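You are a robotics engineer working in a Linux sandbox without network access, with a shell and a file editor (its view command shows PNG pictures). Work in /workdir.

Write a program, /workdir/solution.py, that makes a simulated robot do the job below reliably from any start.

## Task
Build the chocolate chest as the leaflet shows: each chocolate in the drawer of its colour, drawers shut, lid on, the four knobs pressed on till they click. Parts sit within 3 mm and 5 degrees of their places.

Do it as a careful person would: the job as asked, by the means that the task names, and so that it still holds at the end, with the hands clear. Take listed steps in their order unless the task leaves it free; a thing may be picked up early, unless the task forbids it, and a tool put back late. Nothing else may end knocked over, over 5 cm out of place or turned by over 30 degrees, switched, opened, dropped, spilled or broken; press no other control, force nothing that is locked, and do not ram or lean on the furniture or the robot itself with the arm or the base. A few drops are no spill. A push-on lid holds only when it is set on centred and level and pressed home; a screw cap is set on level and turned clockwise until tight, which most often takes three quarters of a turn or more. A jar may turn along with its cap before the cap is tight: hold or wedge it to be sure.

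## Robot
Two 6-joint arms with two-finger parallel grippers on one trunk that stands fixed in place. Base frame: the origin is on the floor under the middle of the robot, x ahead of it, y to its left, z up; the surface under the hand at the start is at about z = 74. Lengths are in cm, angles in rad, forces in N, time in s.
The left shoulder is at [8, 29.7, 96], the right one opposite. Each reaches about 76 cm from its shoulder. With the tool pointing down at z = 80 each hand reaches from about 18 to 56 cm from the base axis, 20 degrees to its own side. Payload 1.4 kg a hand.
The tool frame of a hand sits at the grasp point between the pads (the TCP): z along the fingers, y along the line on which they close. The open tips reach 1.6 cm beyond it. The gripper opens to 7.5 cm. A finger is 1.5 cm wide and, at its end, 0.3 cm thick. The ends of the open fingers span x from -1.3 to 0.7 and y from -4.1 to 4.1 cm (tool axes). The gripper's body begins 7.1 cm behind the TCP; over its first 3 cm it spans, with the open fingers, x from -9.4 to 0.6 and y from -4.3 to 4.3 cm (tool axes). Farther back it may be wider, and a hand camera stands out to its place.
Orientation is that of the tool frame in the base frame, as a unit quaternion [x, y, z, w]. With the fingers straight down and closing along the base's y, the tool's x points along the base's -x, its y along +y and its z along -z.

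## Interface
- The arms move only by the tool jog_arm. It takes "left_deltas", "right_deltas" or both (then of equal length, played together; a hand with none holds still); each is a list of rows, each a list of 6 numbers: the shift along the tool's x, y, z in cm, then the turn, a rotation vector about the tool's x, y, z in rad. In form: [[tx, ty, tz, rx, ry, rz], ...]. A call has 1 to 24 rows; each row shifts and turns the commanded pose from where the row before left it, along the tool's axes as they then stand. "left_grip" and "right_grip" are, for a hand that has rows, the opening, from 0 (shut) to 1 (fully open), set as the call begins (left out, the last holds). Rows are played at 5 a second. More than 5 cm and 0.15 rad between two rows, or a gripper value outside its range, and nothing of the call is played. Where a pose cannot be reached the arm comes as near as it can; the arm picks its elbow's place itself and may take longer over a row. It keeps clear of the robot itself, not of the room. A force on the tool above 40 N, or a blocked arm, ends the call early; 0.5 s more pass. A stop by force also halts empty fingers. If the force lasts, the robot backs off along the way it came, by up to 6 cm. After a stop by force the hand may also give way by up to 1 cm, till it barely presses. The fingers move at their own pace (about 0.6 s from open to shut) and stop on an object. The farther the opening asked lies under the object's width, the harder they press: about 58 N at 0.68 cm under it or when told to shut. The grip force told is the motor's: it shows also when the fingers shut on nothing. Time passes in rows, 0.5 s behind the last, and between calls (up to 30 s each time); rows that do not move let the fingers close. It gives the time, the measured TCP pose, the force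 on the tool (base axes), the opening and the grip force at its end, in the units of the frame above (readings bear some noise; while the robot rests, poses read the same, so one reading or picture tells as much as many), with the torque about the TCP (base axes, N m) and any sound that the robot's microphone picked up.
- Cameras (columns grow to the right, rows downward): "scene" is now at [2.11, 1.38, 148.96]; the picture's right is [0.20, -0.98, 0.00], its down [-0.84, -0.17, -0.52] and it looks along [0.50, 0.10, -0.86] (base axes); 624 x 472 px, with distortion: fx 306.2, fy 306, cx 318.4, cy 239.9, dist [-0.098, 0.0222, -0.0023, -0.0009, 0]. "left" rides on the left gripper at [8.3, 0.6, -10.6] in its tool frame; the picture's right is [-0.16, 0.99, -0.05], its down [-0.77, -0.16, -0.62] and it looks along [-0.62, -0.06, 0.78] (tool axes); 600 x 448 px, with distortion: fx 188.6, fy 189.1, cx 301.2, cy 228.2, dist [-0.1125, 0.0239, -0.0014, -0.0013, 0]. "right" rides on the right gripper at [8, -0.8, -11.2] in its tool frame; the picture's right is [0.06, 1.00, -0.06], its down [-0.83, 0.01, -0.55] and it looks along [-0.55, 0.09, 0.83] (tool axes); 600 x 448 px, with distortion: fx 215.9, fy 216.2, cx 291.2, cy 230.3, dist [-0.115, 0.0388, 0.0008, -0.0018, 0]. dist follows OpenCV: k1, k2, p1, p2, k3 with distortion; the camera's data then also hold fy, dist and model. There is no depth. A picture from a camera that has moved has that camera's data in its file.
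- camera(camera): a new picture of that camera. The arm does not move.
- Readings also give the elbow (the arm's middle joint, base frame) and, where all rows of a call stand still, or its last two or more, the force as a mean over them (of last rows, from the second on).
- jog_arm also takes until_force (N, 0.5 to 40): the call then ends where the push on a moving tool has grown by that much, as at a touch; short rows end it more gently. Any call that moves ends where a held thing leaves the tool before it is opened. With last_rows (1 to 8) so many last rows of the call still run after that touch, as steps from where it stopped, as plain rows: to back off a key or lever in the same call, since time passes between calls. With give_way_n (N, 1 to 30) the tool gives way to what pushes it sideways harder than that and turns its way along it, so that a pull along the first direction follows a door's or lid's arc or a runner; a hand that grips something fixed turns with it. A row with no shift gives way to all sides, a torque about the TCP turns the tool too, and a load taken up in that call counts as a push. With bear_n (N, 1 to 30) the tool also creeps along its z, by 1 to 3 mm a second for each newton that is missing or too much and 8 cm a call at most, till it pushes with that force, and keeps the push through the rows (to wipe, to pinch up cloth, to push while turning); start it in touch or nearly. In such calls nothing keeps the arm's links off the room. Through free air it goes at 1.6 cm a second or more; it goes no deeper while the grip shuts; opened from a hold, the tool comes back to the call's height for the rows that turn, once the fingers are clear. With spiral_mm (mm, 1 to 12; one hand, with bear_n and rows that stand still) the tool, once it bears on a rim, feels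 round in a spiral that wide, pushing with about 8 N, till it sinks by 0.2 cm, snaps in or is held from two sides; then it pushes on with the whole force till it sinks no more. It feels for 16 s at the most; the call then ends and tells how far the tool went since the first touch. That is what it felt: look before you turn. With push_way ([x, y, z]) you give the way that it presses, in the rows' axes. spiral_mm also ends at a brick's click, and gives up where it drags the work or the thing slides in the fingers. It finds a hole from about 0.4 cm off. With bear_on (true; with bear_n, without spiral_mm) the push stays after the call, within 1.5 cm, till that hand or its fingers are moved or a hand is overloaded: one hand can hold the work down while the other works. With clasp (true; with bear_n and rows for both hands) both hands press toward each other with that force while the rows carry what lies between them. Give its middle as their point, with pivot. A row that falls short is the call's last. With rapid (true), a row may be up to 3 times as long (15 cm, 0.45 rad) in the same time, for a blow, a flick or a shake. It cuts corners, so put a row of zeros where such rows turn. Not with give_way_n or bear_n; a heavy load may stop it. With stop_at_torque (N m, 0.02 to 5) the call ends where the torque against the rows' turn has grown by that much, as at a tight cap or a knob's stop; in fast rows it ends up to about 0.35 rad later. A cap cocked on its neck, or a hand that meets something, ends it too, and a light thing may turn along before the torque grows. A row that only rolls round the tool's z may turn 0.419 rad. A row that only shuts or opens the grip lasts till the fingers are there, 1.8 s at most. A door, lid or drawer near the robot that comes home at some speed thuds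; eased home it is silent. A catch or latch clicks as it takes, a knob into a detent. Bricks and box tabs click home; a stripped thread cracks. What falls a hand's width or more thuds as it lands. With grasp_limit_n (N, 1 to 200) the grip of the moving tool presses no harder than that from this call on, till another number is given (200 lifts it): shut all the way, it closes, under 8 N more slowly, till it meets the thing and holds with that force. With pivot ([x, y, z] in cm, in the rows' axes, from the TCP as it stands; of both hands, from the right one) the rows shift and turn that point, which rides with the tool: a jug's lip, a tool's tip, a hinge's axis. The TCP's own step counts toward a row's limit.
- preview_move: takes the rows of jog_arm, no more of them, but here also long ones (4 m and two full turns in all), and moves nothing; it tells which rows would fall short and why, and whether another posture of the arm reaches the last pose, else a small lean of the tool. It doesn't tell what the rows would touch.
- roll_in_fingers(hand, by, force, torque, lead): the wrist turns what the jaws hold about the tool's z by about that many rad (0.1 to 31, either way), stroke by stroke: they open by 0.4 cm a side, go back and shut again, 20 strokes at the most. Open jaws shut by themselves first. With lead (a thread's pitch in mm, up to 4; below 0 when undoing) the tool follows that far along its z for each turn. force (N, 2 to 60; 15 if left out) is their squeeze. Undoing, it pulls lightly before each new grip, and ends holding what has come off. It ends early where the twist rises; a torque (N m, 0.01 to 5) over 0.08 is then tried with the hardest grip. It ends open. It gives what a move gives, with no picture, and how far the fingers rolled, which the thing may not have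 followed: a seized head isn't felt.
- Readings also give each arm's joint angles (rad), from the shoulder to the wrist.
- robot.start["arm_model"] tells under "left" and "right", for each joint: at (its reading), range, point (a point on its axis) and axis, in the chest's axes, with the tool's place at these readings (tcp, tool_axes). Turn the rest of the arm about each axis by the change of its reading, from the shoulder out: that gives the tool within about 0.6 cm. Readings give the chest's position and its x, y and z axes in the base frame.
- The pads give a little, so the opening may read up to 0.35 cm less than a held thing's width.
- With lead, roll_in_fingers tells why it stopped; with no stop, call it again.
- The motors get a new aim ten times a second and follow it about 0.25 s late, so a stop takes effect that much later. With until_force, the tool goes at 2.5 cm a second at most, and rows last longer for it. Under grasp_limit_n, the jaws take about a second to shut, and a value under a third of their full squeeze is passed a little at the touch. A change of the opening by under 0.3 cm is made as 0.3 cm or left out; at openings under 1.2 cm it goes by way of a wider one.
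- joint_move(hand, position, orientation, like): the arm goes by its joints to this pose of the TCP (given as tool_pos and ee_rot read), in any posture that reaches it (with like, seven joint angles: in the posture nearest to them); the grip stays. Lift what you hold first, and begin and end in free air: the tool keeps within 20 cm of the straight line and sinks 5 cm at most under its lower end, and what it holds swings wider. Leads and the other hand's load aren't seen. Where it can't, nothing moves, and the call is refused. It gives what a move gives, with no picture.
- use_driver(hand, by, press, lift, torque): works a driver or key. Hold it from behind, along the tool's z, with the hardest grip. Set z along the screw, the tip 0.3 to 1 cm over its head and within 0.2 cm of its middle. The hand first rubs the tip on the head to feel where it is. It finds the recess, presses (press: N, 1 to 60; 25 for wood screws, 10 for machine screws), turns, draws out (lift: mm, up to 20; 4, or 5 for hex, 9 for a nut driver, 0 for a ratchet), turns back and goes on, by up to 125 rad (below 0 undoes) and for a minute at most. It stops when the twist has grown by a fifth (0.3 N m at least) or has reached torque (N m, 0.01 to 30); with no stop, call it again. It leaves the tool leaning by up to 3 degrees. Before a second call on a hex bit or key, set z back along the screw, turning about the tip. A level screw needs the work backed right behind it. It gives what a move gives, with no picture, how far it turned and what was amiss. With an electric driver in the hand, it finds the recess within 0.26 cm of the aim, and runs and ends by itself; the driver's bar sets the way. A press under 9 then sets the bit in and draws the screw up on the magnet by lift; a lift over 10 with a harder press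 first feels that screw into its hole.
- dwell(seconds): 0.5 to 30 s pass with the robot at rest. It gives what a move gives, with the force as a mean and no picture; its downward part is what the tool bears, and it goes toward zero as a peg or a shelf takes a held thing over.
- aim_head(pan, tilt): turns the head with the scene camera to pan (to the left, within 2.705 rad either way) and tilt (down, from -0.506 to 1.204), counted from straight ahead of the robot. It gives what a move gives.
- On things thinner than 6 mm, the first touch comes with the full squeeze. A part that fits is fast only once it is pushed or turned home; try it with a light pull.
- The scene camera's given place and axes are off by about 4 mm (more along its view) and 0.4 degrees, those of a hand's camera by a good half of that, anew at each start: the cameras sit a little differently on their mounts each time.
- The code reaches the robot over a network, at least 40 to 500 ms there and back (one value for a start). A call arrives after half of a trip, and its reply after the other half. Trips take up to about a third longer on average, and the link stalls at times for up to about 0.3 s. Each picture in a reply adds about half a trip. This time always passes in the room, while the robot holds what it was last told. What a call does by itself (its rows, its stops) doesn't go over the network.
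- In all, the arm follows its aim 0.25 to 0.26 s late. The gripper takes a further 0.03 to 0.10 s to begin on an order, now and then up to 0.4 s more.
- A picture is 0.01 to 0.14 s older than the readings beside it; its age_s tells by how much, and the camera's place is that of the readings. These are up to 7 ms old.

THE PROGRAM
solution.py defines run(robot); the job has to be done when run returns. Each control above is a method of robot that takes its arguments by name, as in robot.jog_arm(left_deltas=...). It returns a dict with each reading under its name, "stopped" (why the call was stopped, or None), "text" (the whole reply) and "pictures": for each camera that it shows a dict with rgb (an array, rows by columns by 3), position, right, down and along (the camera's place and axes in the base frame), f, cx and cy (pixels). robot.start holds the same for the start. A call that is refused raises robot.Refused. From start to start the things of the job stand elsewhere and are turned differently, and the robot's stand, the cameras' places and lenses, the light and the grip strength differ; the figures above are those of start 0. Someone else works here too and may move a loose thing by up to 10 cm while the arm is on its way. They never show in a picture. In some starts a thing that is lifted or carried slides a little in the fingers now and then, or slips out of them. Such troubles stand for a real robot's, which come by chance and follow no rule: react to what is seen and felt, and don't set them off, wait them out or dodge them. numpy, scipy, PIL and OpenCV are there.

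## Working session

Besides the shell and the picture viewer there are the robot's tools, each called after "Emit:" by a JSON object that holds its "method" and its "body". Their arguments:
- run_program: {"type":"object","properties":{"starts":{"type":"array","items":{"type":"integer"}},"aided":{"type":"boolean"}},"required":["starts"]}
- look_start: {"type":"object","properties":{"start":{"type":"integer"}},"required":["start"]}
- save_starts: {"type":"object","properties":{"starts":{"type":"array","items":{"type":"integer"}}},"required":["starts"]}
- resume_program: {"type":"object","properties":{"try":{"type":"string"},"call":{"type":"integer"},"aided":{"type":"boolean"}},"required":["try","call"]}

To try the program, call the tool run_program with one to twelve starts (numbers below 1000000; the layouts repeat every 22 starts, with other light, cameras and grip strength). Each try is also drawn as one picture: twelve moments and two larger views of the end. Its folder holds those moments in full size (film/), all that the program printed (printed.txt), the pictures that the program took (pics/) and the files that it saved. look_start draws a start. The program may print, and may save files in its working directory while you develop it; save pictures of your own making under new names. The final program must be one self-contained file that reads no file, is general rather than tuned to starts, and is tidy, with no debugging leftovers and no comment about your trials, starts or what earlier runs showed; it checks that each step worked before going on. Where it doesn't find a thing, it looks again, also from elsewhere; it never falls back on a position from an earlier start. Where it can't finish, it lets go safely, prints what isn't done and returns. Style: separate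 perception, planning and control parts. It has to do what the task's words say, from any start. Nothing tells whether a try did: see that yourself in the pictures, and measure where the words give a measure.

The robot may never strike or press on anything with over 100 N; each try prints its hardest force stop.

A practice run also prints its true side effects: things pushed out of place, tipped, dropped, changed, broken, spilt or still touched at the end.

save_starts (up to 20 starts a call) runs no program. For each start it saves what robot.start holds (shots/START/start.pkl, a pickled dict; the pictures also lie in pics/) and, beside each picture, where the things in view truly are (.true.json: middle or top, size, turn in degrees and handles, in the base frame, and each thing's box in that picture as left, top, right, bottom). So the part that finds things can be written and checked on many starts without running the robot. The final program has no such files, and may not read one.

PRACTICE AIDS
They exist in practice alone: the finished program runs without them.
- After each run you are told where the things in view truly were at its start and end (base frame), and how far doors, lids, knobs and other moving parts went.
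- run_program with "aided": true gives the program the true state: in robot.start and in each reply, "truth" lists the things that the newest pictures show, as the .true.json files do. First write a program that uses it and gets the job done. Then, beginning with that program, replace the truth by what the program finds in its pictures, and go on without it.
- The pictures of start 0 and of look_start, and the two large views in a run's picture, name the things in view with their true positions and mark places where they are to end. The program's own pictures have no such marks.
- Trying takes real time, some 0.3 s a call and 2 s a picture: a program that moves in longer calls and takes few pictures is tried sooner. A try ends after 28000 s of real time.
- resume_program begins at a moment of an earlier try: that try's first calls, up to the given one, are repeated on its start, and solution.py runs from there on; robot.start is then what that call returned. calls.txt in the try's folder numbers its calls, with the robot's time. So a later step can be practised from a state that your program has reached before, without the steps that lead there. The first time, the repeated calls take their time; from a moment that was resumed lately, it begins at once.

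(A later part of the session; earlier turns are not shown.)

```bash
cd /workdir; cat src/f_*.py src/g_*.py
```

```text
# =============================================================================
# Perception 3: fitting the models to a picture
# =============================================================================

TELLING = np.array([0.3, 0.5, 1, 1, 1, 1, 1, 1, 0, 0.6, 0, 0], np.float32)
FACING_SURE = 1.0
HALF_TURN = pose(R=rot_z(math.pi))


class View:
    """One picture, taken while the robot stood as the belief has it."""

    def __init__(self, belief, name, lens, shot):
        self.belief, self.name, self.lens = belief, name, lens
        self.told, self.image = camera_pose(shot), lens.develop(shot["rgb"])
        self.hsv = to_hsv(cv2.GaussianBlur(self.image, (0, 0), 0.7))
        self.cache, self.fits, self.focus = {}, {}, ()

    def camera(self):
        return self.belief.camera(self.name, self.told)

    def colour_map(self, colour, level=0):
        """Likeness to a colour, halved in size `level` times."""
        if (colour, level) not in self.cache:
            self.cache[colour, level] = (cv2.pyrDown(self.colour_map(colour, level - 1)) if level
                                         else likeness(self.hsv, colour))
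        return self.cache[colour, level]

    def bodies(self):
        """All that may show, as {thing: (shape, pose in the camera's frame, scale)}."""
        belief, back = self.belief, inv(self.camera()[0])
        placed = {part: (part.shape, back @ belief.pose(part), belief.scale)
                  for part in belief.located()}
        for hand in HANDS:
            for i, (shape, T, _) in enumerate(belief.robot_bodies(hand)):
                if i == 0 or hand != self.name:
                    placed[(hand, i) if i else hand] = (shape, back @ T, 1)
        return placed

    def stage(self, placed):
        return Stage(self.lens, placed, inv(self.camera()[0]) @ pose(Z * (self.belief.table + MAT)))

    def confirms(self, part):
        return part in self.fits and self.fits[part].good

    def denies(self, part):
        return part in self.fits and not self.fits[part].good and self.fits[part].shown > 0.35


def may_hide(body, other_body):
    (a, near), (b, far) = ((apply(T, s.middle * k), s.radius * k) for s, T, k in (body, other_body))
    cones = sum(math.asin(r / norm(c)) if r < norm(c) else math.pi for c, r in ((a, near), (b, far)))
    return math.acos(np.clip(unit(a) @ unit(b), -1, 1)) < cones + 0.1


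class Fit:
    """Fits one body to a view. `spread` is the covariance of its twist and growth."""

    def __init__(self, view, body, others, spread):
        self.view, self.body, self.spread = view, body, spread
        self.others = [b for b in others if may_hide(body, b)]
        self.mat = inv(view.camera()[0]) @ pose(Z * (view.belief.table + MAT))
        self.change = np.zeros(7)
        self.good, self.support, self.fill, self.shown = False, 0.0, 0.0, 0.0
        if not self.trace():
            return
        doubt = self.doubt()
        if doubt > 2.0:
            self.lock_on(doubt)
            if not self.trace():
                return
        if doubt > 1.0:
            self.snap(5)
            self.snap(4)
            if not self.trace():
                return
        self.snap(3)
        self.snap(2)
        self.judge()

    def placed(self):
        shape, T, scale = self.body
        return shape, twist(self.change[:6]) @ T, scale * (1 + self.change[6])

    def trace(self):
        shape, T, _ = self.placed()
        lens = self.view.lens
        self.zoom = lens.f / max(norm(apply(T, shape.middle)), 8.0)
        self.stage = Stage(lens, [self.placed()] + self.others, self.mat)
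        self.outline = self.stage.outline(0, np.clip(self.zoom * shape.radius / 20, 1.2, 5.0))
        self.traced_at = self.change.copy()
        self.motion = pixel_jacobian(lens, self.outline.points, T[:3, 3])
        self.across = np.einsum("ni,nik->nk", self.outline.normals, self.motion)
        return len(self.across) >= 8

    def doubt(self):
        return math.sqrt(np.mean(np.sum(self.across @ self.spread * self.across, axis=1)))

    def lock_on(self, doubt):
        """A random search, from blurred to sharp, for the pose that puts the colours right."""
        pick = slice(None, None, len(self.across) // 90 + 1)
        o, rng = self.outline, np.random.default_rng(0)
        top = int(np.clip(math.log2(min(doubt, self.zoom * self.body[0].radius / 2)), 1, 4))
        spread, prior = self.spread * 2, np.linalg.pinv(self.spread, hermitian=True)
        for level in np.round(np.linspace(top, 0, 6)).astype(int):
            values, vectors = np.linalg.eigh(spread)
            trials = self.change + rng.normal(size=(300, 7)) * np.sqrt(abs(values)) @ vectors.T
            pixels = (o.pixels[pick] + np.einsum("nik,mk->mni", self.motion[pick], trials))
            pixels, score = pixels / 2 ** level, 0
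            for colour in np.unique([o.before[pick], o.after[pick]]):
                sign = (o.after[pick] == colour) * 1.0 - (o.before[pick] == colour)
                if TELLING[colour] and sign.any():
                    step, at = (o.normals[pick] * sign[:, None])[sign != 0] * 1.2, pixels[:, sign != 0]
                    chart = self.view.colour_map(colour, level)
                    score = score + TELLING[colour] * (sample(chart, at + step)
                                                       - 0.8 * sample(chart, at - step)).sum(axis=1)
            score = score / pixels.shape[1] - 0.002 * np.sum(trials @ prior * trials, axis=1)
            best = trials[np.argsort(-score)[:24]]
            self.change, spread = best[:10].mean(axis=0), np.cov(best.T) + 0.08 * spread

    def snap(self, reach):
        """Pull the outline onto the nearest fitting edges."""
        moved = SimpleNamespace(**vars(self.outline))
        moved.pixels = moved.pixels + self.motion @ (self.change - self.traced_at)
        offsets, quality = match_edges(self.view.image, moved, reach)
        J, aim = self.across, offsets + self.across @ self.change
        weight = min(1.0, 1.5 / math.sqrt(len(J))) / (0.4 ** 2 + (0.02 * self.zoom) ** 2)
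        for width in (reach * 0.7, reach * 0.5, reach * 0.4, reach * 0.4):
            w = weight * quality / (1 + ((aim - J @ self.change) / width) ** 2) ** 2
            self.information, self.pull = J.T * w @ J, J.T * w @ aim
            self.change = self.spread @ np.linalg.solve(
                np.eye(7) + self.information @ self.spread, self.pull)
        self.matched = (quality > 0.25) & (abs(aim - J @ self.change) < 0.8 + 0.02 * self.zoom)

    def judge(self):
        """Share of the edges found, share of the surface in the right colour, share unhidden."""
        stage, count = self.stage, len(self.body[0].solids)
        low = np.maximum(stage.low[:count].min(axis=0), -200)
        high = np.minimum(stage.high[:count].max(axis=0), np.add(stage.lens.size, 200))
        pixels = low + (high - low) * (np.mgrid[:18, :18].reshape(2, -1).T + 0.5) / 18
        shown = stage.cast(pixels)[1]
        own = (stage.body[shown] == 0) & lookup(stage.lens.valid, pixels)
        alone = Stage(stage.lens, stage.placed[:1], self.mat).cast(pixels)[1] >= 0
        colours = stage.colours[shown[own]]
        fit = likeness(lookup(self.view.hsv, pixels[own]), colours)
        self.fill = (fit * TELLING[colours]).sum() / max(TELLING[colours].sum(), 1e-6)
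        self.fill = min(1.0, self.fill + 0.15 * self.body[0].is_round.all())
        self.shown = own.sum() / max(alone.sum(), 1)
        sure = np.where(self.outline.polarity == 0, 1.0, 0.3)
        self.support = (self.matched * sure).sum() / sure.sum()
        self.good = self.support > 0.45 and self.fill > 0.5 and self.support + self.fill > 1.2

    def surprise(self, spread):
        """How badly the fit goes with a tighter spread (a chi-square)."""
        free = self.change
        bound = spread @ np.linalg.solve(np.eye(7) + self.information @ spread, self.pull)
        return (bound @ (self.pull - self.information @ bound)
                + (free - bound) @ (2 * self.pull - self.information @ (free + bound)))


def relative(view, thing):
    """How a thing's twist in the camera's frame, and its growth, depend on the state."""
    belief, (camera, camera_J) = view.belief, view.camera()
    growth = belief.columns("scale", [[isinstance(thing, Part) / belief.scale]])
    return np.vstack([adjoint(inv(camera)) @ (belief.frame(thing)[1] - camera_J), growth])


def freedom(part):
    if part.parent in HANDS:
        return ON_PADS + np.array([0, 0.1, 0, 0.1, 0, 0.1]) * (part.kind == "lid")
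    if part.parent is None:
        return ON_TABLE
    return ON_RUNNERS if part.kind == "drawer" else ANY_WAY


def check_facing(view, drawer):
    """Weigh which end of a drawer shows the gold peg, and turn the model round if need be."""
    placed = view.bodies()
    _, T, scale = placed[drawer]
    lens, stage = view.lens, view.stage(list(placed.values()))
    for sign, end in ((1, T), (-1, T @ HALF_TURN)):
        peg = apply(end, (PEG[:3, 3] - Y * 0.3) * scale)
        face = apply(end, (PEG[:3, 3] + [(x, -0.02, z) for x in (-1.5, 1.5) for z in (-0.5, 0, 0.5)])
                     * scale)
        points = np.vstack([peg, face])
        size = 0.4 * lens.f / peg[2]
        if (-unit(peg) @ -end[:3, 1] < 0.25 or size < 2.2 or not lens.sees(points).all()
                or (stage.cast(lens.project(points))[0] < points[:, 2] - 0.8).any()):
            continue
        spots = lens.project(peg) + np.mgrid[-3:4, -3:4].T * size / 5
        plain = np.median(sample(view.image, lens.project(face)[None])[0], axis=0)
        basis = np.c_[plain, unit(np.array([1.0, 0.8, 0.35])) * norm(plain)]
        gold = np.linalg.lstsq(basis, sample(view.image, spots).reshape(-1, 3).T, rcond=None)[0][1]
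        drawer.facing += sign * np.clip((gold.max() - 0.28) / 0.15, -1, 1) * min(size / 3, 2)
    if drawer.facing < 0:
        drawer.local, drawer.facing = drawer.local @ HALF_TURN, -drawer.facing


def track_part(view, part, slack):
    """Fit a part that may have shifted by about `slack`, and update the belief.

    What it carries is fitted along with it, as far as that is not in focus itself.
    """
    belief, J, placed = view.belief, relative(view, part), view.bodies()
    movers = {part} if view.confirms(part.root()) else {part, part.root()}
    spread = J @ belief.cov @ J.T
    loose = np.hstack([J[:, belief.slots[m]] * freedom(m) * slack for m in movers])
    body = joined(belief.pieces(part, view.focus)), *placed[part][1:]
    others = [placed[thing] for thing in placed if thing not in belief.family(part, view.focus)]
    fit = Fit(view, body, others, spread * 1.5 + loose @ loose.T)
    if fit.good:
        if fit.surprise(spread) > 16:
            for mover in movers:
                belief.loosen(mover, freedom(mover) * max(slack, 0.2))
        belief.update(J, fit.information, fit.pull)
        if part.kind == "drawer" and part.facing < 3 * FACING_SURE:
            check_facing(view, part)
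    view.fits[part] = fit
    return fit.good


def track_fingers(view):
    """The hand's own fingers tell how its camera sits on the bracket."""
    belief, J, placed = view.belief, relative(view, view.name), view.bodies()
    fit = Fit(view, placed.pop(view.name), list(placed.values()), J @ belief.cov @ J.T)
    if fit.good:
        belief.update(J, fit.information * 0.3, fit.pull * 0.3)
    view.fits[view.name] = fit


def track(view, focus=(), most=7):
    """Update the belief by the parts in focus and the other parts that show best."""
    belief, placed = view.belief, view.bodies()
    view.focus, sizes = focus, {}
    for part in belief.located():
        shape, T, scale = placed[part]
        points = apply(T, shape.skin[::len(shape.skin) // 40 + 1] * scale)
        share = view.lens.sees(points).mean()
        edge_on = part.kind == "divider" and part.parent == view.name
        if shape.traced.any() and not edge_on and share > (0.1 if part in focus else 0.5):
            sizes[part] = share * shape.radius / norm(points.mean(axis=0))
    for rank, part in enumerate(sorted(sizes, key=lambda p: (p.root() is not p, -sizes[p]))):
        if part in focus:
            track_part(view, part, 0.08) or track_part(view, part, 0.7)
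        elif rank < most and part.root() is part:
            track_part(view, part, 0.04)


# =============================================================================
# Perception 4: finding parts anywhere on the table, and reading the leaflet
# =============================================================================

TIPPED = {"drawer": [rot_y(QUARTER), rot_y(-QUARTER), rot_x(-QUARTER), rot_y(math.pi)],
          "shelf": [rot_x(QUARTER), rot_x(math.pi)],
          "divider": [rot_y(QUARTER)],
          "chocolate": [rot_x(QUARTER)],
          "knob": [rot_x(QUARTER - 0.14)]}


def resting(part, R, scale, height=0.0):
    """The pose over the table's origin in which the part, turned by R, just touches it."""
    turned_skin = part.shape.skin @ R.T * scale
    middle = R @ part.shape.middle * scale
    return pose((-middle[0], -middle[1], height - turned_skin[:, 2].min()), R)


def on_level(view, pixels, height):
    """Where the pixels' rays meet the level `height` above the table."""
    camera = view.camera()[0]
    rays = view.lens.rays(pixels) @ camera[:3, :3].T
    drop = view.belief.table + height - camera[2, 3]
    return camera[:3, 3] + rays * drop / np.minimum(rays[..., 2:], -1e-3)


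def table_outline(view):
    """The corners of the green table top, as far as the view shows it."""
    green = view.colour_map(COLOUR["table"], 1) * view.lens.valid[::2, ::2] > 0.6
    green = cv2.morphologyEx(green.astype("u1"), cv2.MORPH_OPEN, np.ones((3, 3), "u1"))
    brightness = view.hsv[::2, ::2, 2]
    green &= brightness > 0.55 * (brightness * green).sum() / (green.sum() + 1)
    _, labels, stats, _ = cv2.connectedComponentsWithStats(green)
    areas = stats[1:, cv2.CC_STAT_AREA]
    large = np.isin(labels, 1 + np.nonzero(areas > areas.sum() / 20)[0])
    spots = on_level(view, np.argwhere(large)[:, ::-1] * 2, 0)[:, :2]
    spots = np.vstack([spots[norm(spots - WORK_AREA.mean(axis=0), axis=1) < 70], WORK_AREA])
    return cv2.convexHull(spots.astype("f4"))


def inside(outline, point):
    return cv2.pointPolygonTest(outline, (float(point[0]), float(point[1])), True)


def blobs(view, colour, placed, join=0):
    """Middles and areas of the patches of a colour that no known body accounts for."""
    known = np.zeros(view.image.shape[:2], "u1")
    for shape, T, scale in placed:
        for piece in shape.solids:
            if piece.colour == colour or piece.colour >= COLOUR["wood"]:
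                corners = apply(T, piece.corners * scale)
                if (corners[:, 2] > NEAR).sum() > 2:
                    pixels = view.lens.project(corners[corners[:, 2] > NEAR])
                    cv2.fillConvexPoly(known, cv2.convexHull(pixels.round().astype("i4")), 1)
    mask = (view.colour_map(colour) > 0.5) & view.lens.valid
    mask = (mask & (cv2.dilate(known, np.ones((3, 3), "u1")) == 0)).astype("u1")
    mask = cv2.morphologyEx(mask, cv2.MORPH_CLOSE if join > 0 else cv2.MORPH_OPEN,
                            np.ones((abs(join) + 1,) * 2, "u1"))
    _, _, stats, middles = cv2.connectedComponentsWithStats(mask)
    return middles[1:], stats[1:, cv2.CC_STAT_AREA]


def match_shapes(view, shape, colour, others, poses, middle):
    """Slide the shape at each pose over the picture; gives overlaps and poses."""
    lens, back, scale = view.lens, inv(view.camera()[0]), view.belief.scale
    centre, depth = lens.project(apply(back, middle)), apply(back, middle)[2]
    corners = np.vstack([apply(back @ T, shape.boxes.reshape(-1, 3) * scale) for T in poses])
    if corners[:, 2].min() < NEAR:
        return []
    step = max(abs(lens.project(corners) - centre).max() / 13, 0.4)
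    level = int(np.clip(math.log2(step) + 0.3, 0, 4))
    window, patch = (centre + np.mgrid[-n:n + 1, -n:n + 1].T * step for n in (27, 17))
    near = [b for b in others if may_hide((shape, back @ poses[0], 2 * scale), b)]
    stage = view.stage(near or others[:1])
    distance, shown = (a.reshape(55, 55) for a in stage.cast(window.reshape(-1, 2))[:2])
    open_view = ((distance > depth) & lookup(lens.valid, window)).astype("f4")
    bare = open_view * (shown < 0)
    mat = bare * sample(view.colour_map(COLOUR["table"], level), window / 2 ** level)
    charts, found = {}, []

    def overlap(chart, mask):
        return cv2.matchTemplate(chart, mask.astype("f4"), cv2.TM_CCORR)

    for T in poses:
        model = view.stage([(shape, back @ T, scale)])
        colours = model.colours[model.cast(patch.reshape(-1, 2))[1]].reshape(35, 35)
        weights = np.where(colours == COLOUR["table"], 0, TELLING[colours])
        hits = 0
        for c in {colour, *np.unique(colours[weights > 0])}:
            if c not in charts:
                charts[c] = (sample(view.colour_map(c, level), window / 2 ** level) * open_view
                             * (stage.colours[shown] != c))
            hits = hits + overlap(charts[c], weights * (colours == c))
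        body = (colours != COLOUR["table"]).astype("u1")
        rim = (cv2.dilate(body, np.ones((9, 9), "u1")) - body) * TELLING[colour]
        score = hits / (overlap(0.3 + 0.7 * open_view, weights) + overlap(charts[colour], rim) + 1)
        score *= overlap(mat, rim) >= 0.25 * overlap(bare, rim) - 4
        _, best, _, place = cv2.minMaxLoc(score)
        spot = on_level(view, centre + (np.array(place) - 10) * step, middle[2] - view.belief.table)
        found.append((best, shifted(T, spot - middle)))
    return found


def find(view, part, table, turns=(np.eye(3),), height=0.0, least=0.45):
    """Search a view for a part that rests on the table in one of the given ways."""
    belief, scale = view.belief, view.belief.scale
    whole, stand = joined(belief.pieces(part)), [(shape_of("stand"), pose(-Z * height))] * (height > 0)
    sought = joined([(whole, np.eye(4))] + stand)
    part.located = False
    others, back = list(view.bodies().values()), inv(view.camera()[0])
    join = {"carcass": 6, "lid": 6, "shelf": -3}.get(part.kind, 0)
    size = np.prod((part.shape.high - part.shape.low).clip(1.5) * scale) ** (1 / 3)
    matches = []
    for pixel, area in zip(*blobs(view, part.colour, others, join)):
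        for R in turns:
            rise = apply(resting(part, R, scale, height), part.shape.middle * scale)[2]
            middle = on_level(view, pixel, rise)
            share = area / (size * view.lens.f / apply(back, middle)[2]) ** 2
            if area < 6 or not 0.1 < share < 6 or inside(table, middle) < -1:
                continue
            yaws = [0] if part.is_round and abs(R[2, 2]) > 0.99 else np.arange(24) * math.pi / 12
            if part.kind in ("lid", "shelf", "divider", "drawer") and abs(R[2, 2]) > 0.99:
                yaws = yaws[:12]
            poses = [shifted(resting(part, rot_z(yaw) @ R, scale, height), middle - Z * rise)
                     for yaw in yaws]
            matches += match_shapes(view, sought, part.colour, others, poses, middle)
    best, most = None, 0
    for overlap, T in sorted(matches, key=lambda match: -match[0])[:6]:
        if overlap < least:
            break
        loose = np.vstack([adjoint(back @ pose(T[:3, 3])) * [0.6, 0.6, 0.3, 0.01, 0.01, 0.12],
                           np.zeros(6)])
        spread = loose @ loose.T + np.diag([0] * 6 + [belief.cov[0, 0]])
        fit = Fit(view, (whole, back @ T, scale),
                  others + [(shape, back @ T @ local, scale) for shape, local in stand], spread)
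        if fit.good and overlap + fit.support + fit.fill > most:
            best, most = inv(back) @ fit.placed()[1], overlap + fit.support + fit.fill
            foot = on_level(view, view.lens.project(apply(back, best[:3, 3])), T[2, 3] - belief.table)
            best = pose(foot - Z * belief.table, rot_z(yaw_of(best @ inv(T))) @ T[:3, :3])
    if best is not None:
        lean = np.array([0, 0, 0.06, 0.04, 0.04, 0]) * (height > 0)
        belief.put(part, None, best, np.array([1, 1, 0, 0, 0, 0.1]) + lean)
        part.facing = 0.0
        track_part(view, part, 0.0)
    return part.located


# Where each bay's colour is printed, in cm to the right and up: the drawer in its panel, in that
# panel's list of parts, and its chocolate in the next panel's list.
LEAFLET_MARKS = ([(0, 0), (6.2, 5.4), (16.6, 5.4)], [(2.2, -1.0), (3.4, 5.4), (13.8, 5.4)],
                 [(-10.7, -7.6), (-4.1, -3.7), (6.3, -3.8)], [(-8.5, -8.5), (-6.9, -3.7), (3.5, -3.8)])


def read_leaflet(view):
    """How well each order of the colours over the bays fits the leaflet, from 0 to 1."""
    back, density = inv(view.camera()[0]), 2.5
    across, up = np.meshgrid(np.arange(-42, 42, 1 / density), np.arange(0, 45, 1 / density))
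    points = np.dstack([across, up, 0 * up])
    votes = dict.fromkeys(itertools.permutations(FLAVOURS), 0.0)
    for distance, yaw in itertools.product((70, 77, 84, 91), np.linspace(-0.4, 0.4, 9)):
        sheet = pose((distance, 15, view.belief.table), rot_z(yaw) @ rot_y(0.4) @ np.c_[-Y, Z, -X])
        flat = sample(view.image, view.lens.project(apply(back @ sheet, points)))
        hsv = to_hsv(flat / cv2.medianBlur(flat.clip(1, 255).astype("u1"), 25) * 160)
        bays = [{} for _ in BAYS]
        for flavour in FLAVOURS:
            chart = cv2.dilate(cv2.blur(likeness(hsv, COLOUR[flavour]), (3, 3)), None) + 0.05
            for bay, marks in zip(bays, LEAFLET_MARKS):
                bay[flavour] = np.prod([np.roll(chart, (-round(y * density), -round(x * density)),
                                                (0, 1)) for x, y in marks], axis=0)
        for a, b, c, d in votes:
            upper_row = cv2.dilate(bays[2][c] * bays[3][d], None, iterations=3)
            fit = float((bays[0][a] * bays[1][b] * upper_row).max()) ** (1 / 12)
            votes[a, b, c, d] = max(votes[a, b, c, d], fit)
    return votes
```

```bash
cd /workdir; cat src/h_*.py src/i_*.py
```

```text
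# =============================================================================
# Planning 1: room for the arms
# =============================================================================

MOUNTING_BOARD = (Shape([box("black", (-20, 16.8), (-52, 52), (70, 84.8))] + [
    box("black", (-2, 12), (y - 6, y + 6), (84, 101)) for y in (-30, 30)], 3.0), np.eye(4), 1)
PARKED = {hand: inverse(hand, pose((20, 48 * side, 97), tool_axes(rad(50) * side, rad(5))))
          for hand, side in zip(HANDS, (1, -1))}
FULLY_OPEN = 7.5


def gap_between(a, b, limit):
    """The distance between two bodies, up to `limit`; below 0 where they overlap."""
    for (first, T, scale), (second, U, size) in ((a, b), (b, a)):
        points = apply(inv(U) @ T, first.skin * scale) / size
        reach = max(limit, 0) / size
        points = points[((points > second.low - reach) & (points < second.high + reach)).all(axis=1)]
        if len(points):
            depth = second.planes[..., :3] @ points.T + second.planes[..., 3:]
            limit = min(limit, depth.max(axis=1).min() * size)
    return limit


class Room:
    """What one arm has to keep clear of. `moved` gives other poses for parts, or None for gone."""

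    def __init__(self, belief, hand, moved=None, with_other_arm=True):
        self.belief, self.hand = belief, hand
        poses = {part: belief.pose(part) for part in belief.located()}
        for part, T in (moved or {}).items():
            for kin in belief.family(part):
                poses[kin] = None if T is None else T @ inv(belief.pose(part)) @ belief.pose(kin)
        self.bodies = [(part.shape, T, belief.scale) for part, T in poses.items() if T is not None]
        self.bodies += [MOUNTING_BOARD] + belief.robot_bodies(other(hand)) * with_other_arm
        self.middles = np.array([apply(T, shape.middle * k) for shape, T, k in self.bodies])
        self.radii = np.array([shape.radius * k for shape, _, k in self.bodies])

    def around(self, body, limit, table=True):
        shape, T, scale = body
        if table:
            limit = min(limit, (shape.skin @ T[2, :3]).min() * scale + T[2, 3] - self.belief.table)
        apart = norm(self.middles - apply(T, shape.middle * scale), axis=1) - self.radii
        for index in np.nonzero(apart < shape.radius * scale + limit)[0]:
            limit = gap_between(body, self.bodies[index], limit)
        return limit

    def clearance(self, q, gap, load=(), limit=1.5):
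        """Room round the arm at motor angles q; camera and links need more than the fingers."""
        bodies = self.belief.robot_bodies(self.hand, q, gap)
        carried = [((shape, bodies[0][1] @ local, self.belief.scale), 0) for shape, local in load]
        for body, extra in [(bodies[0], 0), (bodies[1], 0.2), (bodies[-1], 0)] + carried:
            limit = self.around(body, limit + extra) - extra
            if limit < 0:
                break
        return limit

    def raised(self, q, height):
        """A posture with the tool higher up, leaning ahead if the arm is too short otherwise."""
        T = forward(self.hand, q)
        for lean in (0, 0.15, 0.3, 0.5):
            R = rot_exp(-lean * rot_z(q[0])[:, 1]) @ T[:3, :3]
            higher = inverse(self.hand, pose(T[:3, 3] + Z * height, R), 0.02)
            if higher is not None and higher[2] > -1.1:
                return higher
        return q - np.eye(6)[1] * height / 40

    def route(self, start, goal, gap, load=()):
        """Postures to pass through, by straight moves of the joints."""
        ends = [self.clearance(q, gap, load) for q in (start, goal)]
        tools = [forward(self.hand, q) for q in (start, goal)]
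        best, best_excess = None, -np.inf
        for level in (None, 8, 12, 16, 21, 27):
            way = [start, goal]
            if level:
                way[1:1] = [self.raised(q, max(self.belief.table + level - T[2, 3], 0))
                            for q, T in zip(way, tools)]
            excess = np.inf
            for a, b in zip(way, way[1:]):
                for q in np.linspace(a, b, int(abs(b - a) @ JOINT_LEVERS / 2.5) + 2)[1:]:
                    place = forward(self.hand, q)[:3, 3]
                    needed = min(1.4, *(end - 0.15 + 0.12 * norm(place - T[:3, 3])
                                        for end, T in zip(ends, tools)))
                    excess = min(excess, self.clearance(q, gap, load) - needed)
                    if excess < best_excess:
                        break
            if excess >= 0:
                return way[1:]
            if excess > best_excess:
                best, best_excess = way[1:], excess
        return best


JOINT_LEVERS = np.array([45, 35, 30, 20, 15, 8])


def posture_cost(q):
    """Grows toward the joints' limits, a stretched elbow and a wrist bent far aside."""
    return (max(0, 0.3 - joint_room(q)) * 6 + max(0, -0.3 - q[2]) ** 2 * 4
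            + max(0, abs(q[4]) - 0.7) * 3 + 0.1 * abs(q[5]))


def posture(belief, hand, T, margin=0.05):
    q = belief.motors_for(hand, T, margin)
    return q if q is not None and q[2] > -1.2 + margin and abs(q[4]) < 1.3 else None


# =============================================================================
# Planning 2: grasps, and ways to get a part from one grasp to another
# =============================================================================

PAD_POINT = np.array([-0.1, PAD_MIDDLE, 0.85])


def pinches(style, points, closing, width, spare, pitches, cost=0.0, leans=(0,)):
    """Grasps that close along `closing` on each point, from above or pitched about that axis.

    A lean tips the pads out of true as they close, for more reach; the part then follows them.
    """
    for point, side, pitch, lean in itertools.product(points, (1, -1), pitches, leans):
        heading = math.atan2(-side * closing[0], side * closing[1])
        yield SimpleNamespace(style=style, point=np.array(point, float), width=width, spare=spare,
                              axes=tool_axes(heading, rad(pitch)), heading=heading, pitch=pitch,
                              lean=rot_exp(np.cross(Z, closing) * rad(lean)),
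                              cost=cost + 0.25 * abs(lean) + 0.03 * lean ** 2)


@lru_cache(maxsize=None)
def grasps_of(kind):
    slopes = (-25, 0, 15, 30, 42)
    if kind == "carcass":
        sides = [(x, y, 7.9) for x in (-6.31, 6.31) for y in (-1.2, 1.0)]
        return [*pinches("wall", sides, X, 0.32, 2.5, slopes, 0.3),
                *pinches("wall", [(x, 3.66, 7.9) for x in (-3, 0, 3)], Y, 0.32, 2.5, slopes),
                *pinches("wall", [(x, 0, 8.95) for x in (-6.31, 6.31)], X, 0.32, 2.0, slopes, 2.3),
                *pinches("wall", [(0, 3.66, 8.95)], Y, 0.32, 2.0, slopes, 2.0)]
    if kind == "divider":
        return [*pinches("faces", [(0, y, 2.7) for y in (-2.3, -1.2, 0, 1.2, 2.3)], X, 0.28, 2.0,
                         (20, 30, 42), leans=(0, -4, 4, -8, 8, -11, 11, -14, 14))]
    if kind == "drawer":
        return [*pinches("sides", [(0, y, 1.7) for y in (-2.5, 0, 2.5)], X, 5.33, 2.0, slopes + (36,)),
                *pinches("wall", [(x, 0, 2.3) for x in (-2.56, 2.56)], X, 0.2, 2.0, slopes, 0.7),
                *pinches("wall", [(0, 3.28, 2.3)], Y, 0.2, 2.0, slopes, 0.7)]
    if kind == "shelf":
        return [*pinches("middle", [(0, y, 2.4) for y in (-1.2, 0, 1.2)], X, 0.72, 2.5, slopes),
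                *pinches("wall", [(x, 0, 2.4) for x in (-5.97, 5.97)], X, 0.2, 2.0, slopes, 1.0),
                *pinches("ends", [(0, 0, 2.4)], Y, 6.42, 2.0, slopes, 1.5)]
    point, width, spare, slopes = {"lid": ((0, 0, 2.15), 3.6, 3.4, (0, 15, 30, 42)),
                                   "chocolate": ((0, 0, 1.55), 2.72, 1.8, (0, 10, 20, 30, 42)),
                                   "knob": ((0, 0, 1.65), 1.7, 1.8, (-40, 0, 20, 35, 45))}[kind]
    return [grasp for turn in np.arange(12) * math.pi / 12
            for grasp in pinches("round", [point], rot_z(turn) @ X, width, spare, slopes)]


def tool_in_part(grasp, scale):
    axes = grasp.lean @ grasp.axes
    return pose(grasp.point * scale - axes @ PAD_POINT, axes)


def settled(grasp):
    return SimpleNamespace(**{**vars(grasp), "lean": np.eye(3), "cost": 0.0})


def opening_for(grasp, scale, spare=None):
    return min(grasp.width * scale + (spare or grasp.spare), FULLY_OPEN)


def backed_off(T, distance, way=None):
    return shifted(T, unit(Z - T[:3, 2] if way is None else way) * distance)


def grasp_cost(room, grasp, T, margin, spare=None, way=None):
    """How awkward a grasp is with the part at T; None if it cannot be made.

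    The jaws stand `spare` wider than the part, and the hand comes and goes along `way`.
    """
    belief = room.belief
    tool = T @ tool_in_part(grasp, belief.scale)
    at, before = (posture(belief, room.hand, U, margin) for U in (tool, backed_off(tool, 3, way)))
    if at is None or before is None:
        return None
    opening = opening_for(grasp, belief.scale, spare)
    if room.clearance(at, opening, limit=0.3) < 0.05:
        return None
    aside = room.around(belief.robot_bodies(room.hand, at, opening)[0], 0.6, table=False)
    above = room.clearance(before, opening, limit=0.6)
    if above < 0.1:
        return None
    return grasp.cost + max(posture_cost(at), posture_cost(before)) + 3 * (0.6 - min(aside, above))


def free_spots(belief, part, table, keep_out):
    """Places on the table with room for the part, spread apart, the roomiest first."""
    spots = np.mgrid[24:53:2, -30:50:2].reshape(2, -1).T.astype(float)
    crowd = np.vstack([apply(belief.pose(p), p.shape.skin[::7] * belief.scale)[:, :2]
                       for p in belief.located() if p.root() is not part] + [keep_out])
    size = norm((part.shape.high - part.shape.low)[:2]) * belief.scale / 2
    room = np.minimum(norm(spots[:, None] - crowd, axis=2).min(axis=1),
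                      [inside(table, spot) - 3 for spot in spots]) - size
    merit = np.minimum(room, 6) - 0.08 * norm(spots - (36, 12), axis=1)
    chosen = []
    for index in np.argsort(-merit):
        if room[index] > 1.2 and all(norm(spots[index] - spot) > 8 for spot, _ in chosen):
            chosen.append((spots[index], 0.3 * max(0, 5 - room[index])))
    return chosen[:7]


def plan_transfer(belief, part, hands, end_cost, stations, avoid=()):
    """The cheapest way to a grasp that `end_cost(hand, grasp)` accepts.

    The part may be set down at `stations` (pose, cost) on the way. Gives the first leg as
    (hand, grasp, station pose or None if that grasp is the last), or None.
    """
    options = [(hand, grasp) for hand in hands for grasp in grasps_of(part.kind)]
    places = [(belief.pose(part), 0.0)] + list(stations)
    ending = np.array([np.inf if (c := end_cost(hand, settled(grasp))) is None else c
                       for hand, grasp in options])
    costs = np.full((len(places), len(options)), np.inf)
    checked, rooms = set(), {}

    def estimate(place):
        for k, (hand, grasp) in enumerate(options):
            q = posture(belief, hand, places[place][0] @ tool_in_part(grasp, belief.scale))
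            if q is not None:
                costs[place, k] = grasp.cost + posture_cost(q)

    def check(place, k):
        hand, grasp = options[k]
        if (place, hand) not in rooms:
            rooms[place, hand] = Room(belief, hand, {part: places[place][0]}, False)
        cost = grasp_cost(rooms[place, hand], grasp, places[place][0], 0.14 if place else 0.05)
        failures = sum(h == hand and g is grasp for h, g in avoid)
        costs[place, k] = np.inf if cost is None else cost + 1.5 * failures
        checked.add((place, k))

    def cheapest():
        tolls = np.array([np.inf] + [4 + toll for _, toll in stations])[:, None]
        held, history = [costs[0]], []
        for _ in range(3):
            down = held[-1] + costs + tolls
            up = down.min(axis=1, keepdims=True) + costs
            history.append((down.argmin(axis=1), up.argmin(axis=0)))
            held.append(up.min(axis=0))
        total = np.array(held) + ending
        stops, k = np.unravel_index(total.argmin(), total.shape)
        steps = []
        for brought_by, taken_at in history[:stops][::-1]:
            place = taken_at[k]
            steps[:0] = [(place, brought_by[place]), (place, k)]
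            k = brought_by[place]
        return total.min(), [(0, k)] + steps

    for batch in ([0], range(1, len(places))):
        for place in batch:
            estimate(place)
        total, steps = cheapest()
        while total < np.inf and not checked.issuperset(steps):
            for step in set(steps) - checked:
                check(*step)
            total, steps = cheapest()
        if total < 4 + ending.min():
            break
    if total == np.inf:
        return None
    return *options[steps[0][1]], places[steps[1][0]][0] if len(steps) > 1 else None


def plan_view(belief, hand, target, distance, unlike=(), room_needed=3.0, along=None):
    """A posture from which the hand's camera sees a point, if wanted roughly along a line."""
    room, mount = Room(belief, hand), belief.mounts[hand]
    azimuth = math.atan2(*(target - ARM_BASE[hand])[1::-1])
    choices = []
    for turn, pitch, slant in itertools.product(range(-100, 101, 25), (-20, 0, 20, 40, 55), (8, 22)):
        R = tool_axes(azimuth + rad(turn), rad(pitch))
        sight = R @ rot_y(-rad(slant)) @ Z
        q = posture(belief, hand, pose(target - sight * distance - R @ mount[:3, 3], R), 0.1)
        if q is not None and sight[2] < -0.45:
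            sameness = sum(math.exp(-norm(q[3:] - seen[3:]) ** 2 / 0.6) for seen in unlike)
            askew = 0 if along is None else 1 - abs(sight @ along)
            choices.append((posture_cost(q) + 0.2 * norm(q - belief.arms[hand].q) + 3 * sameness
                            + 5 * askew, q, sight))
    for _, q, sight in sorted(choices, key=lambda choice: choice[0]):
        line = target - np.outer(np.arange(4, distance - 4, 0.25), sight)
        hidden = any((moved_planes(s.planes, T, k) @ np.c_[line, np.ones(len(line))].T).max(axis=1).min() < 0
                     for s, T, k in room.bodies if norm(apply(T, s.middle * k) - target) > 2)
        if not hidden and room.clearance(q, FULLY_OPEN, limit=room_needed + 0.1) > room_needed:
            return q
    return None


def work_zone(home, scale):
    """Points that cover the ground needed under and in front of the chest."""
    spots = np.mgrid[-9:9.1:1.5, -14:6.1:1, 0:1].reshape(3, -1).T
    return apply(home, spots * scale)[:, :2]


def in_the_way(belief, carcass, home):
    zone = work_zone(home, belief.scale)
    return [part for part in belief.located() if part is not carcass and part.parent is None and norm(
        apply(belief.pose(part), part.shape.skin[::7] * belief.scale)[:, None, :2] - zone, axis=2).min() < 1]


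def plan_home(belief, carcass, table):
    """Where to build: within reach of both hands, the open front toward the left shoulder."""
    choices = []
    for reach, bearing in itertools.product((45, 46.5, 48), np.radians(range(-48, -22, 3))):
        spot = ARM_BASE["left"] * (1, 1, 0) + rot_z(bearing)[:, 0] * reach + Z * belief.table
        home = pose(spot, rot_z(bearing - QUARTER))
        camera_x = apply(home, (3.1, -25, 0))[0]
        cost = (sum(9 if part.kind == "stand" else 1 for part in in_the_way(belief, carcass, home))
                + 0.1 * abs(reach - 45) + 0.3 * max(0, norm((spot - ARM_BASE["right"])[:2]) - 46)
                + 2 * max(0, 20.5 - camera_x)
                + max(0, 3 - min(inside(table, corner) for corner in apply(home, carcass.shape.boxes[0]))))
        choices.append((cost, home))
    return min(choices, key=lambda choice: choice[0])[1]


# =============================================================================
# Planning 3: the way of each part into its seat
# =============================================================================

def stage(y, z, tilt, tolerance, free=False):
    """A pose short of the seat, with the far edge `tilt` degrees down; `free` if nothing touches."""
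    return SimpleNamespace(offset=pose((0, y, z), rot_x(-rad(tilt))), free=free,
                           tolerance=np.array(tolerance))


def way_in(points, stages, hands, spare, retreat=None, doubt=(0.04, 0, 0)):
    """`points` on the part are steered through `stages`; new tries are off by multiples of `doubt`."""
    return SimpleNamespace(points=np.array(points, float), stages=stages, hands=hands, spare=spare,
                           retreat=retreat, doubt=np.array(doubt))


def foot(x, y):
    return [(-x, y, 0), (x, y, 0), (-x, -y, 0), (x, -y, 0)]


WAYS_IN = {
    "divider": way_in([(0, 3.2, 0), (0, 3.2, 3.4), (0, -3.2, 0)], [
        stage(-6.0, 5.5, 5, 1.0),
        stage(-0.3, 4.1, 5, [(0.03, 0.13, 0.15), (0.07, 0.2, 0.3), (0.1, 0.3, 0.3)], free=True),
        stage(-0.3, 2.9, 5, (0.15, 0.3, 0.4)),
        stage(-0.25, 0.6, 5, (0.12, 0.25, 0.25)),
        stage(0.1, 0.5, 2, (0.15, 0.45, 0.35)),
        stage(0.1, -0.2, 0, (0.15, 0.3, 0.5))], ("left",), 1.2),
    "drawer": way_in(foot(2.6, 3.3), [
        stage(-8.3, 1.0, 0, 1.0),
        stage(-7.3, 0.35, 0, [(0.045, 0.2, 0.15)] * 2 + [(0.08, 0.2, 0.2)] * 2, free=True),
        stage(-5.8, 0.25, 0, (0.15, 0.45, 0.3)),
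        stage(-2.6, 0.05, 0, (0.2, 0.5, 0.3))], ("left",), 1.2),
    "shelf": way_in(foot(6.0, 3.2), [
        stage(-1.0, 7.0, 6, 1.0),
        stage(-0.35, 5.55, 6, [(0.04, 0.15, 0.15)] * 2 + [(0.06, 0.2, 0.2)] * 2, free=True),
        stage(-0.35, 4.4, 6, (0.15, 0.3, 0.3)),
        stage(0.15, 4.35, 4, (0.15, 0.3, 0.3)),
        stage(0.15, 3.2, 0, (0.2, 0.35, 0.45)),
        stage(0.0, -0.2, 0, (0.2, 0.3, 0.5))], ("left",), 1.5),
    "lid": way_in(foot(6.6, 3.8), [
        stage(0.4, 3.4, 7, 1.0),
        stage(0.4, 1.8, 7, [(0.05, 0.17, 0.17)] * 2 + [(0.07, 0.2, 0.2)] * 2, free=True),
        stage(0.4, 0.85, 7, (0.15, 0.3, 0.3)),
        stage(-0.2, 0.8, 6, (0.15, 0.3, 0.3)),
        stage(-0.15, -0.25, 0, (0.25, 0.35, 0.55))], HANDS, 2.0, Z),
    "chocolate": way_in([(0, 0, 0)], [
        stage(-0.2, 4.2, 0, 1.0),
        stage(-0.2, 3.4, 0, (0.12, 0.2, 0.4), free=True),
        stage(-0.2, 1.2, 0, (0.07, 0.1, 0.2), free=True),
        stage(-0.2, 0.45, 0, (0.15, 0.25, 0.35)),
        stage(0.15, 0.2, 0, (0.2, 0.5, 0.25))], HANDS, 0.45, Z, (0.04, 0.08, 0)),
    "knob": way_in([(0, 0, 0), (0, 0, 1.8)], [
        stage(1.8, 2.2, 0, 1.0),
        stage(0, 0.85, 0, [(0.04, 0.15, 0.05), (0.08, 0.2, 0.09)], free=True),
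        stage(0, -0.1, 0, (0.2, 0.4, 0.25))], ("left",), 1.5, None, (0.02, 0.06, 0)),
}


def seatings(kind):
    """The ways (turn, cost) in which a part may be held while it goes into its seat."""
    if kind == "chocolate":
        return [(pose(Z * 1.3 * abs(rad(lean)), rot_z(rad(yaw)) @ rot_x(rad(lean))), 0.05 * abs(lean))
                for lean in (0, -6, 6, -11, 11) for yaw in range(0, 360, 15)]
    if kind == "knob":
        return [(pose(R=rot_z(QUARTER)), 0.0)]
    return [(np.eye(4), 0.0)] + [(HALF_TURN, 0.0)] * (kind != "drawer")


def plan_seating(belief, part, seat):
    """A function that gives the cost and the turn of the best seating for a hand and a grasp."""
    way, known = WAYS_IN[part.kind], {}
    rooms = {hand: Room(belief, hand, {part: None}, False) for hand in way.hands}
    first, last = (seat @ belief.scaled(way.stages[k].offset) for k in (0, -1))

    def cost_of(hand, grasp, turn):
        before = posture(belief, hand, first @ turn @ tool_in_part(grasp, belief.scale))
        if before is None:
            return None
        cost = grasp_cost(rooms[hand], grasp, last @ turn, 0.15, way.spare, way.retreat)
        return None if cost is None else cost + 2 * posture_cost(before)

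    def best(hand, grasp):
        even = pose(R=rot_z(-grasp.heading * part.is_round))
        key = hand, *(even @ tool_in_part(grasp, 1)).round(3).ravel()
        if key not in known:
            choices = [(cost + toll + 0.8 * (1 + ((turn @ even)[:3, :3] @ grasp.axes)[0, 1]), turn)
                       for turn, toll in seatings(part.kind) * (hand in way.hands)
                       if (cost := cost_of(hand, grasp, turn @ even)) is not None]
            known[key] = min(choices, key=lambda choice: choice[0], default=(None, np.eye(4)))
        return known[key][0], known[key][1] @ even

    return best
```

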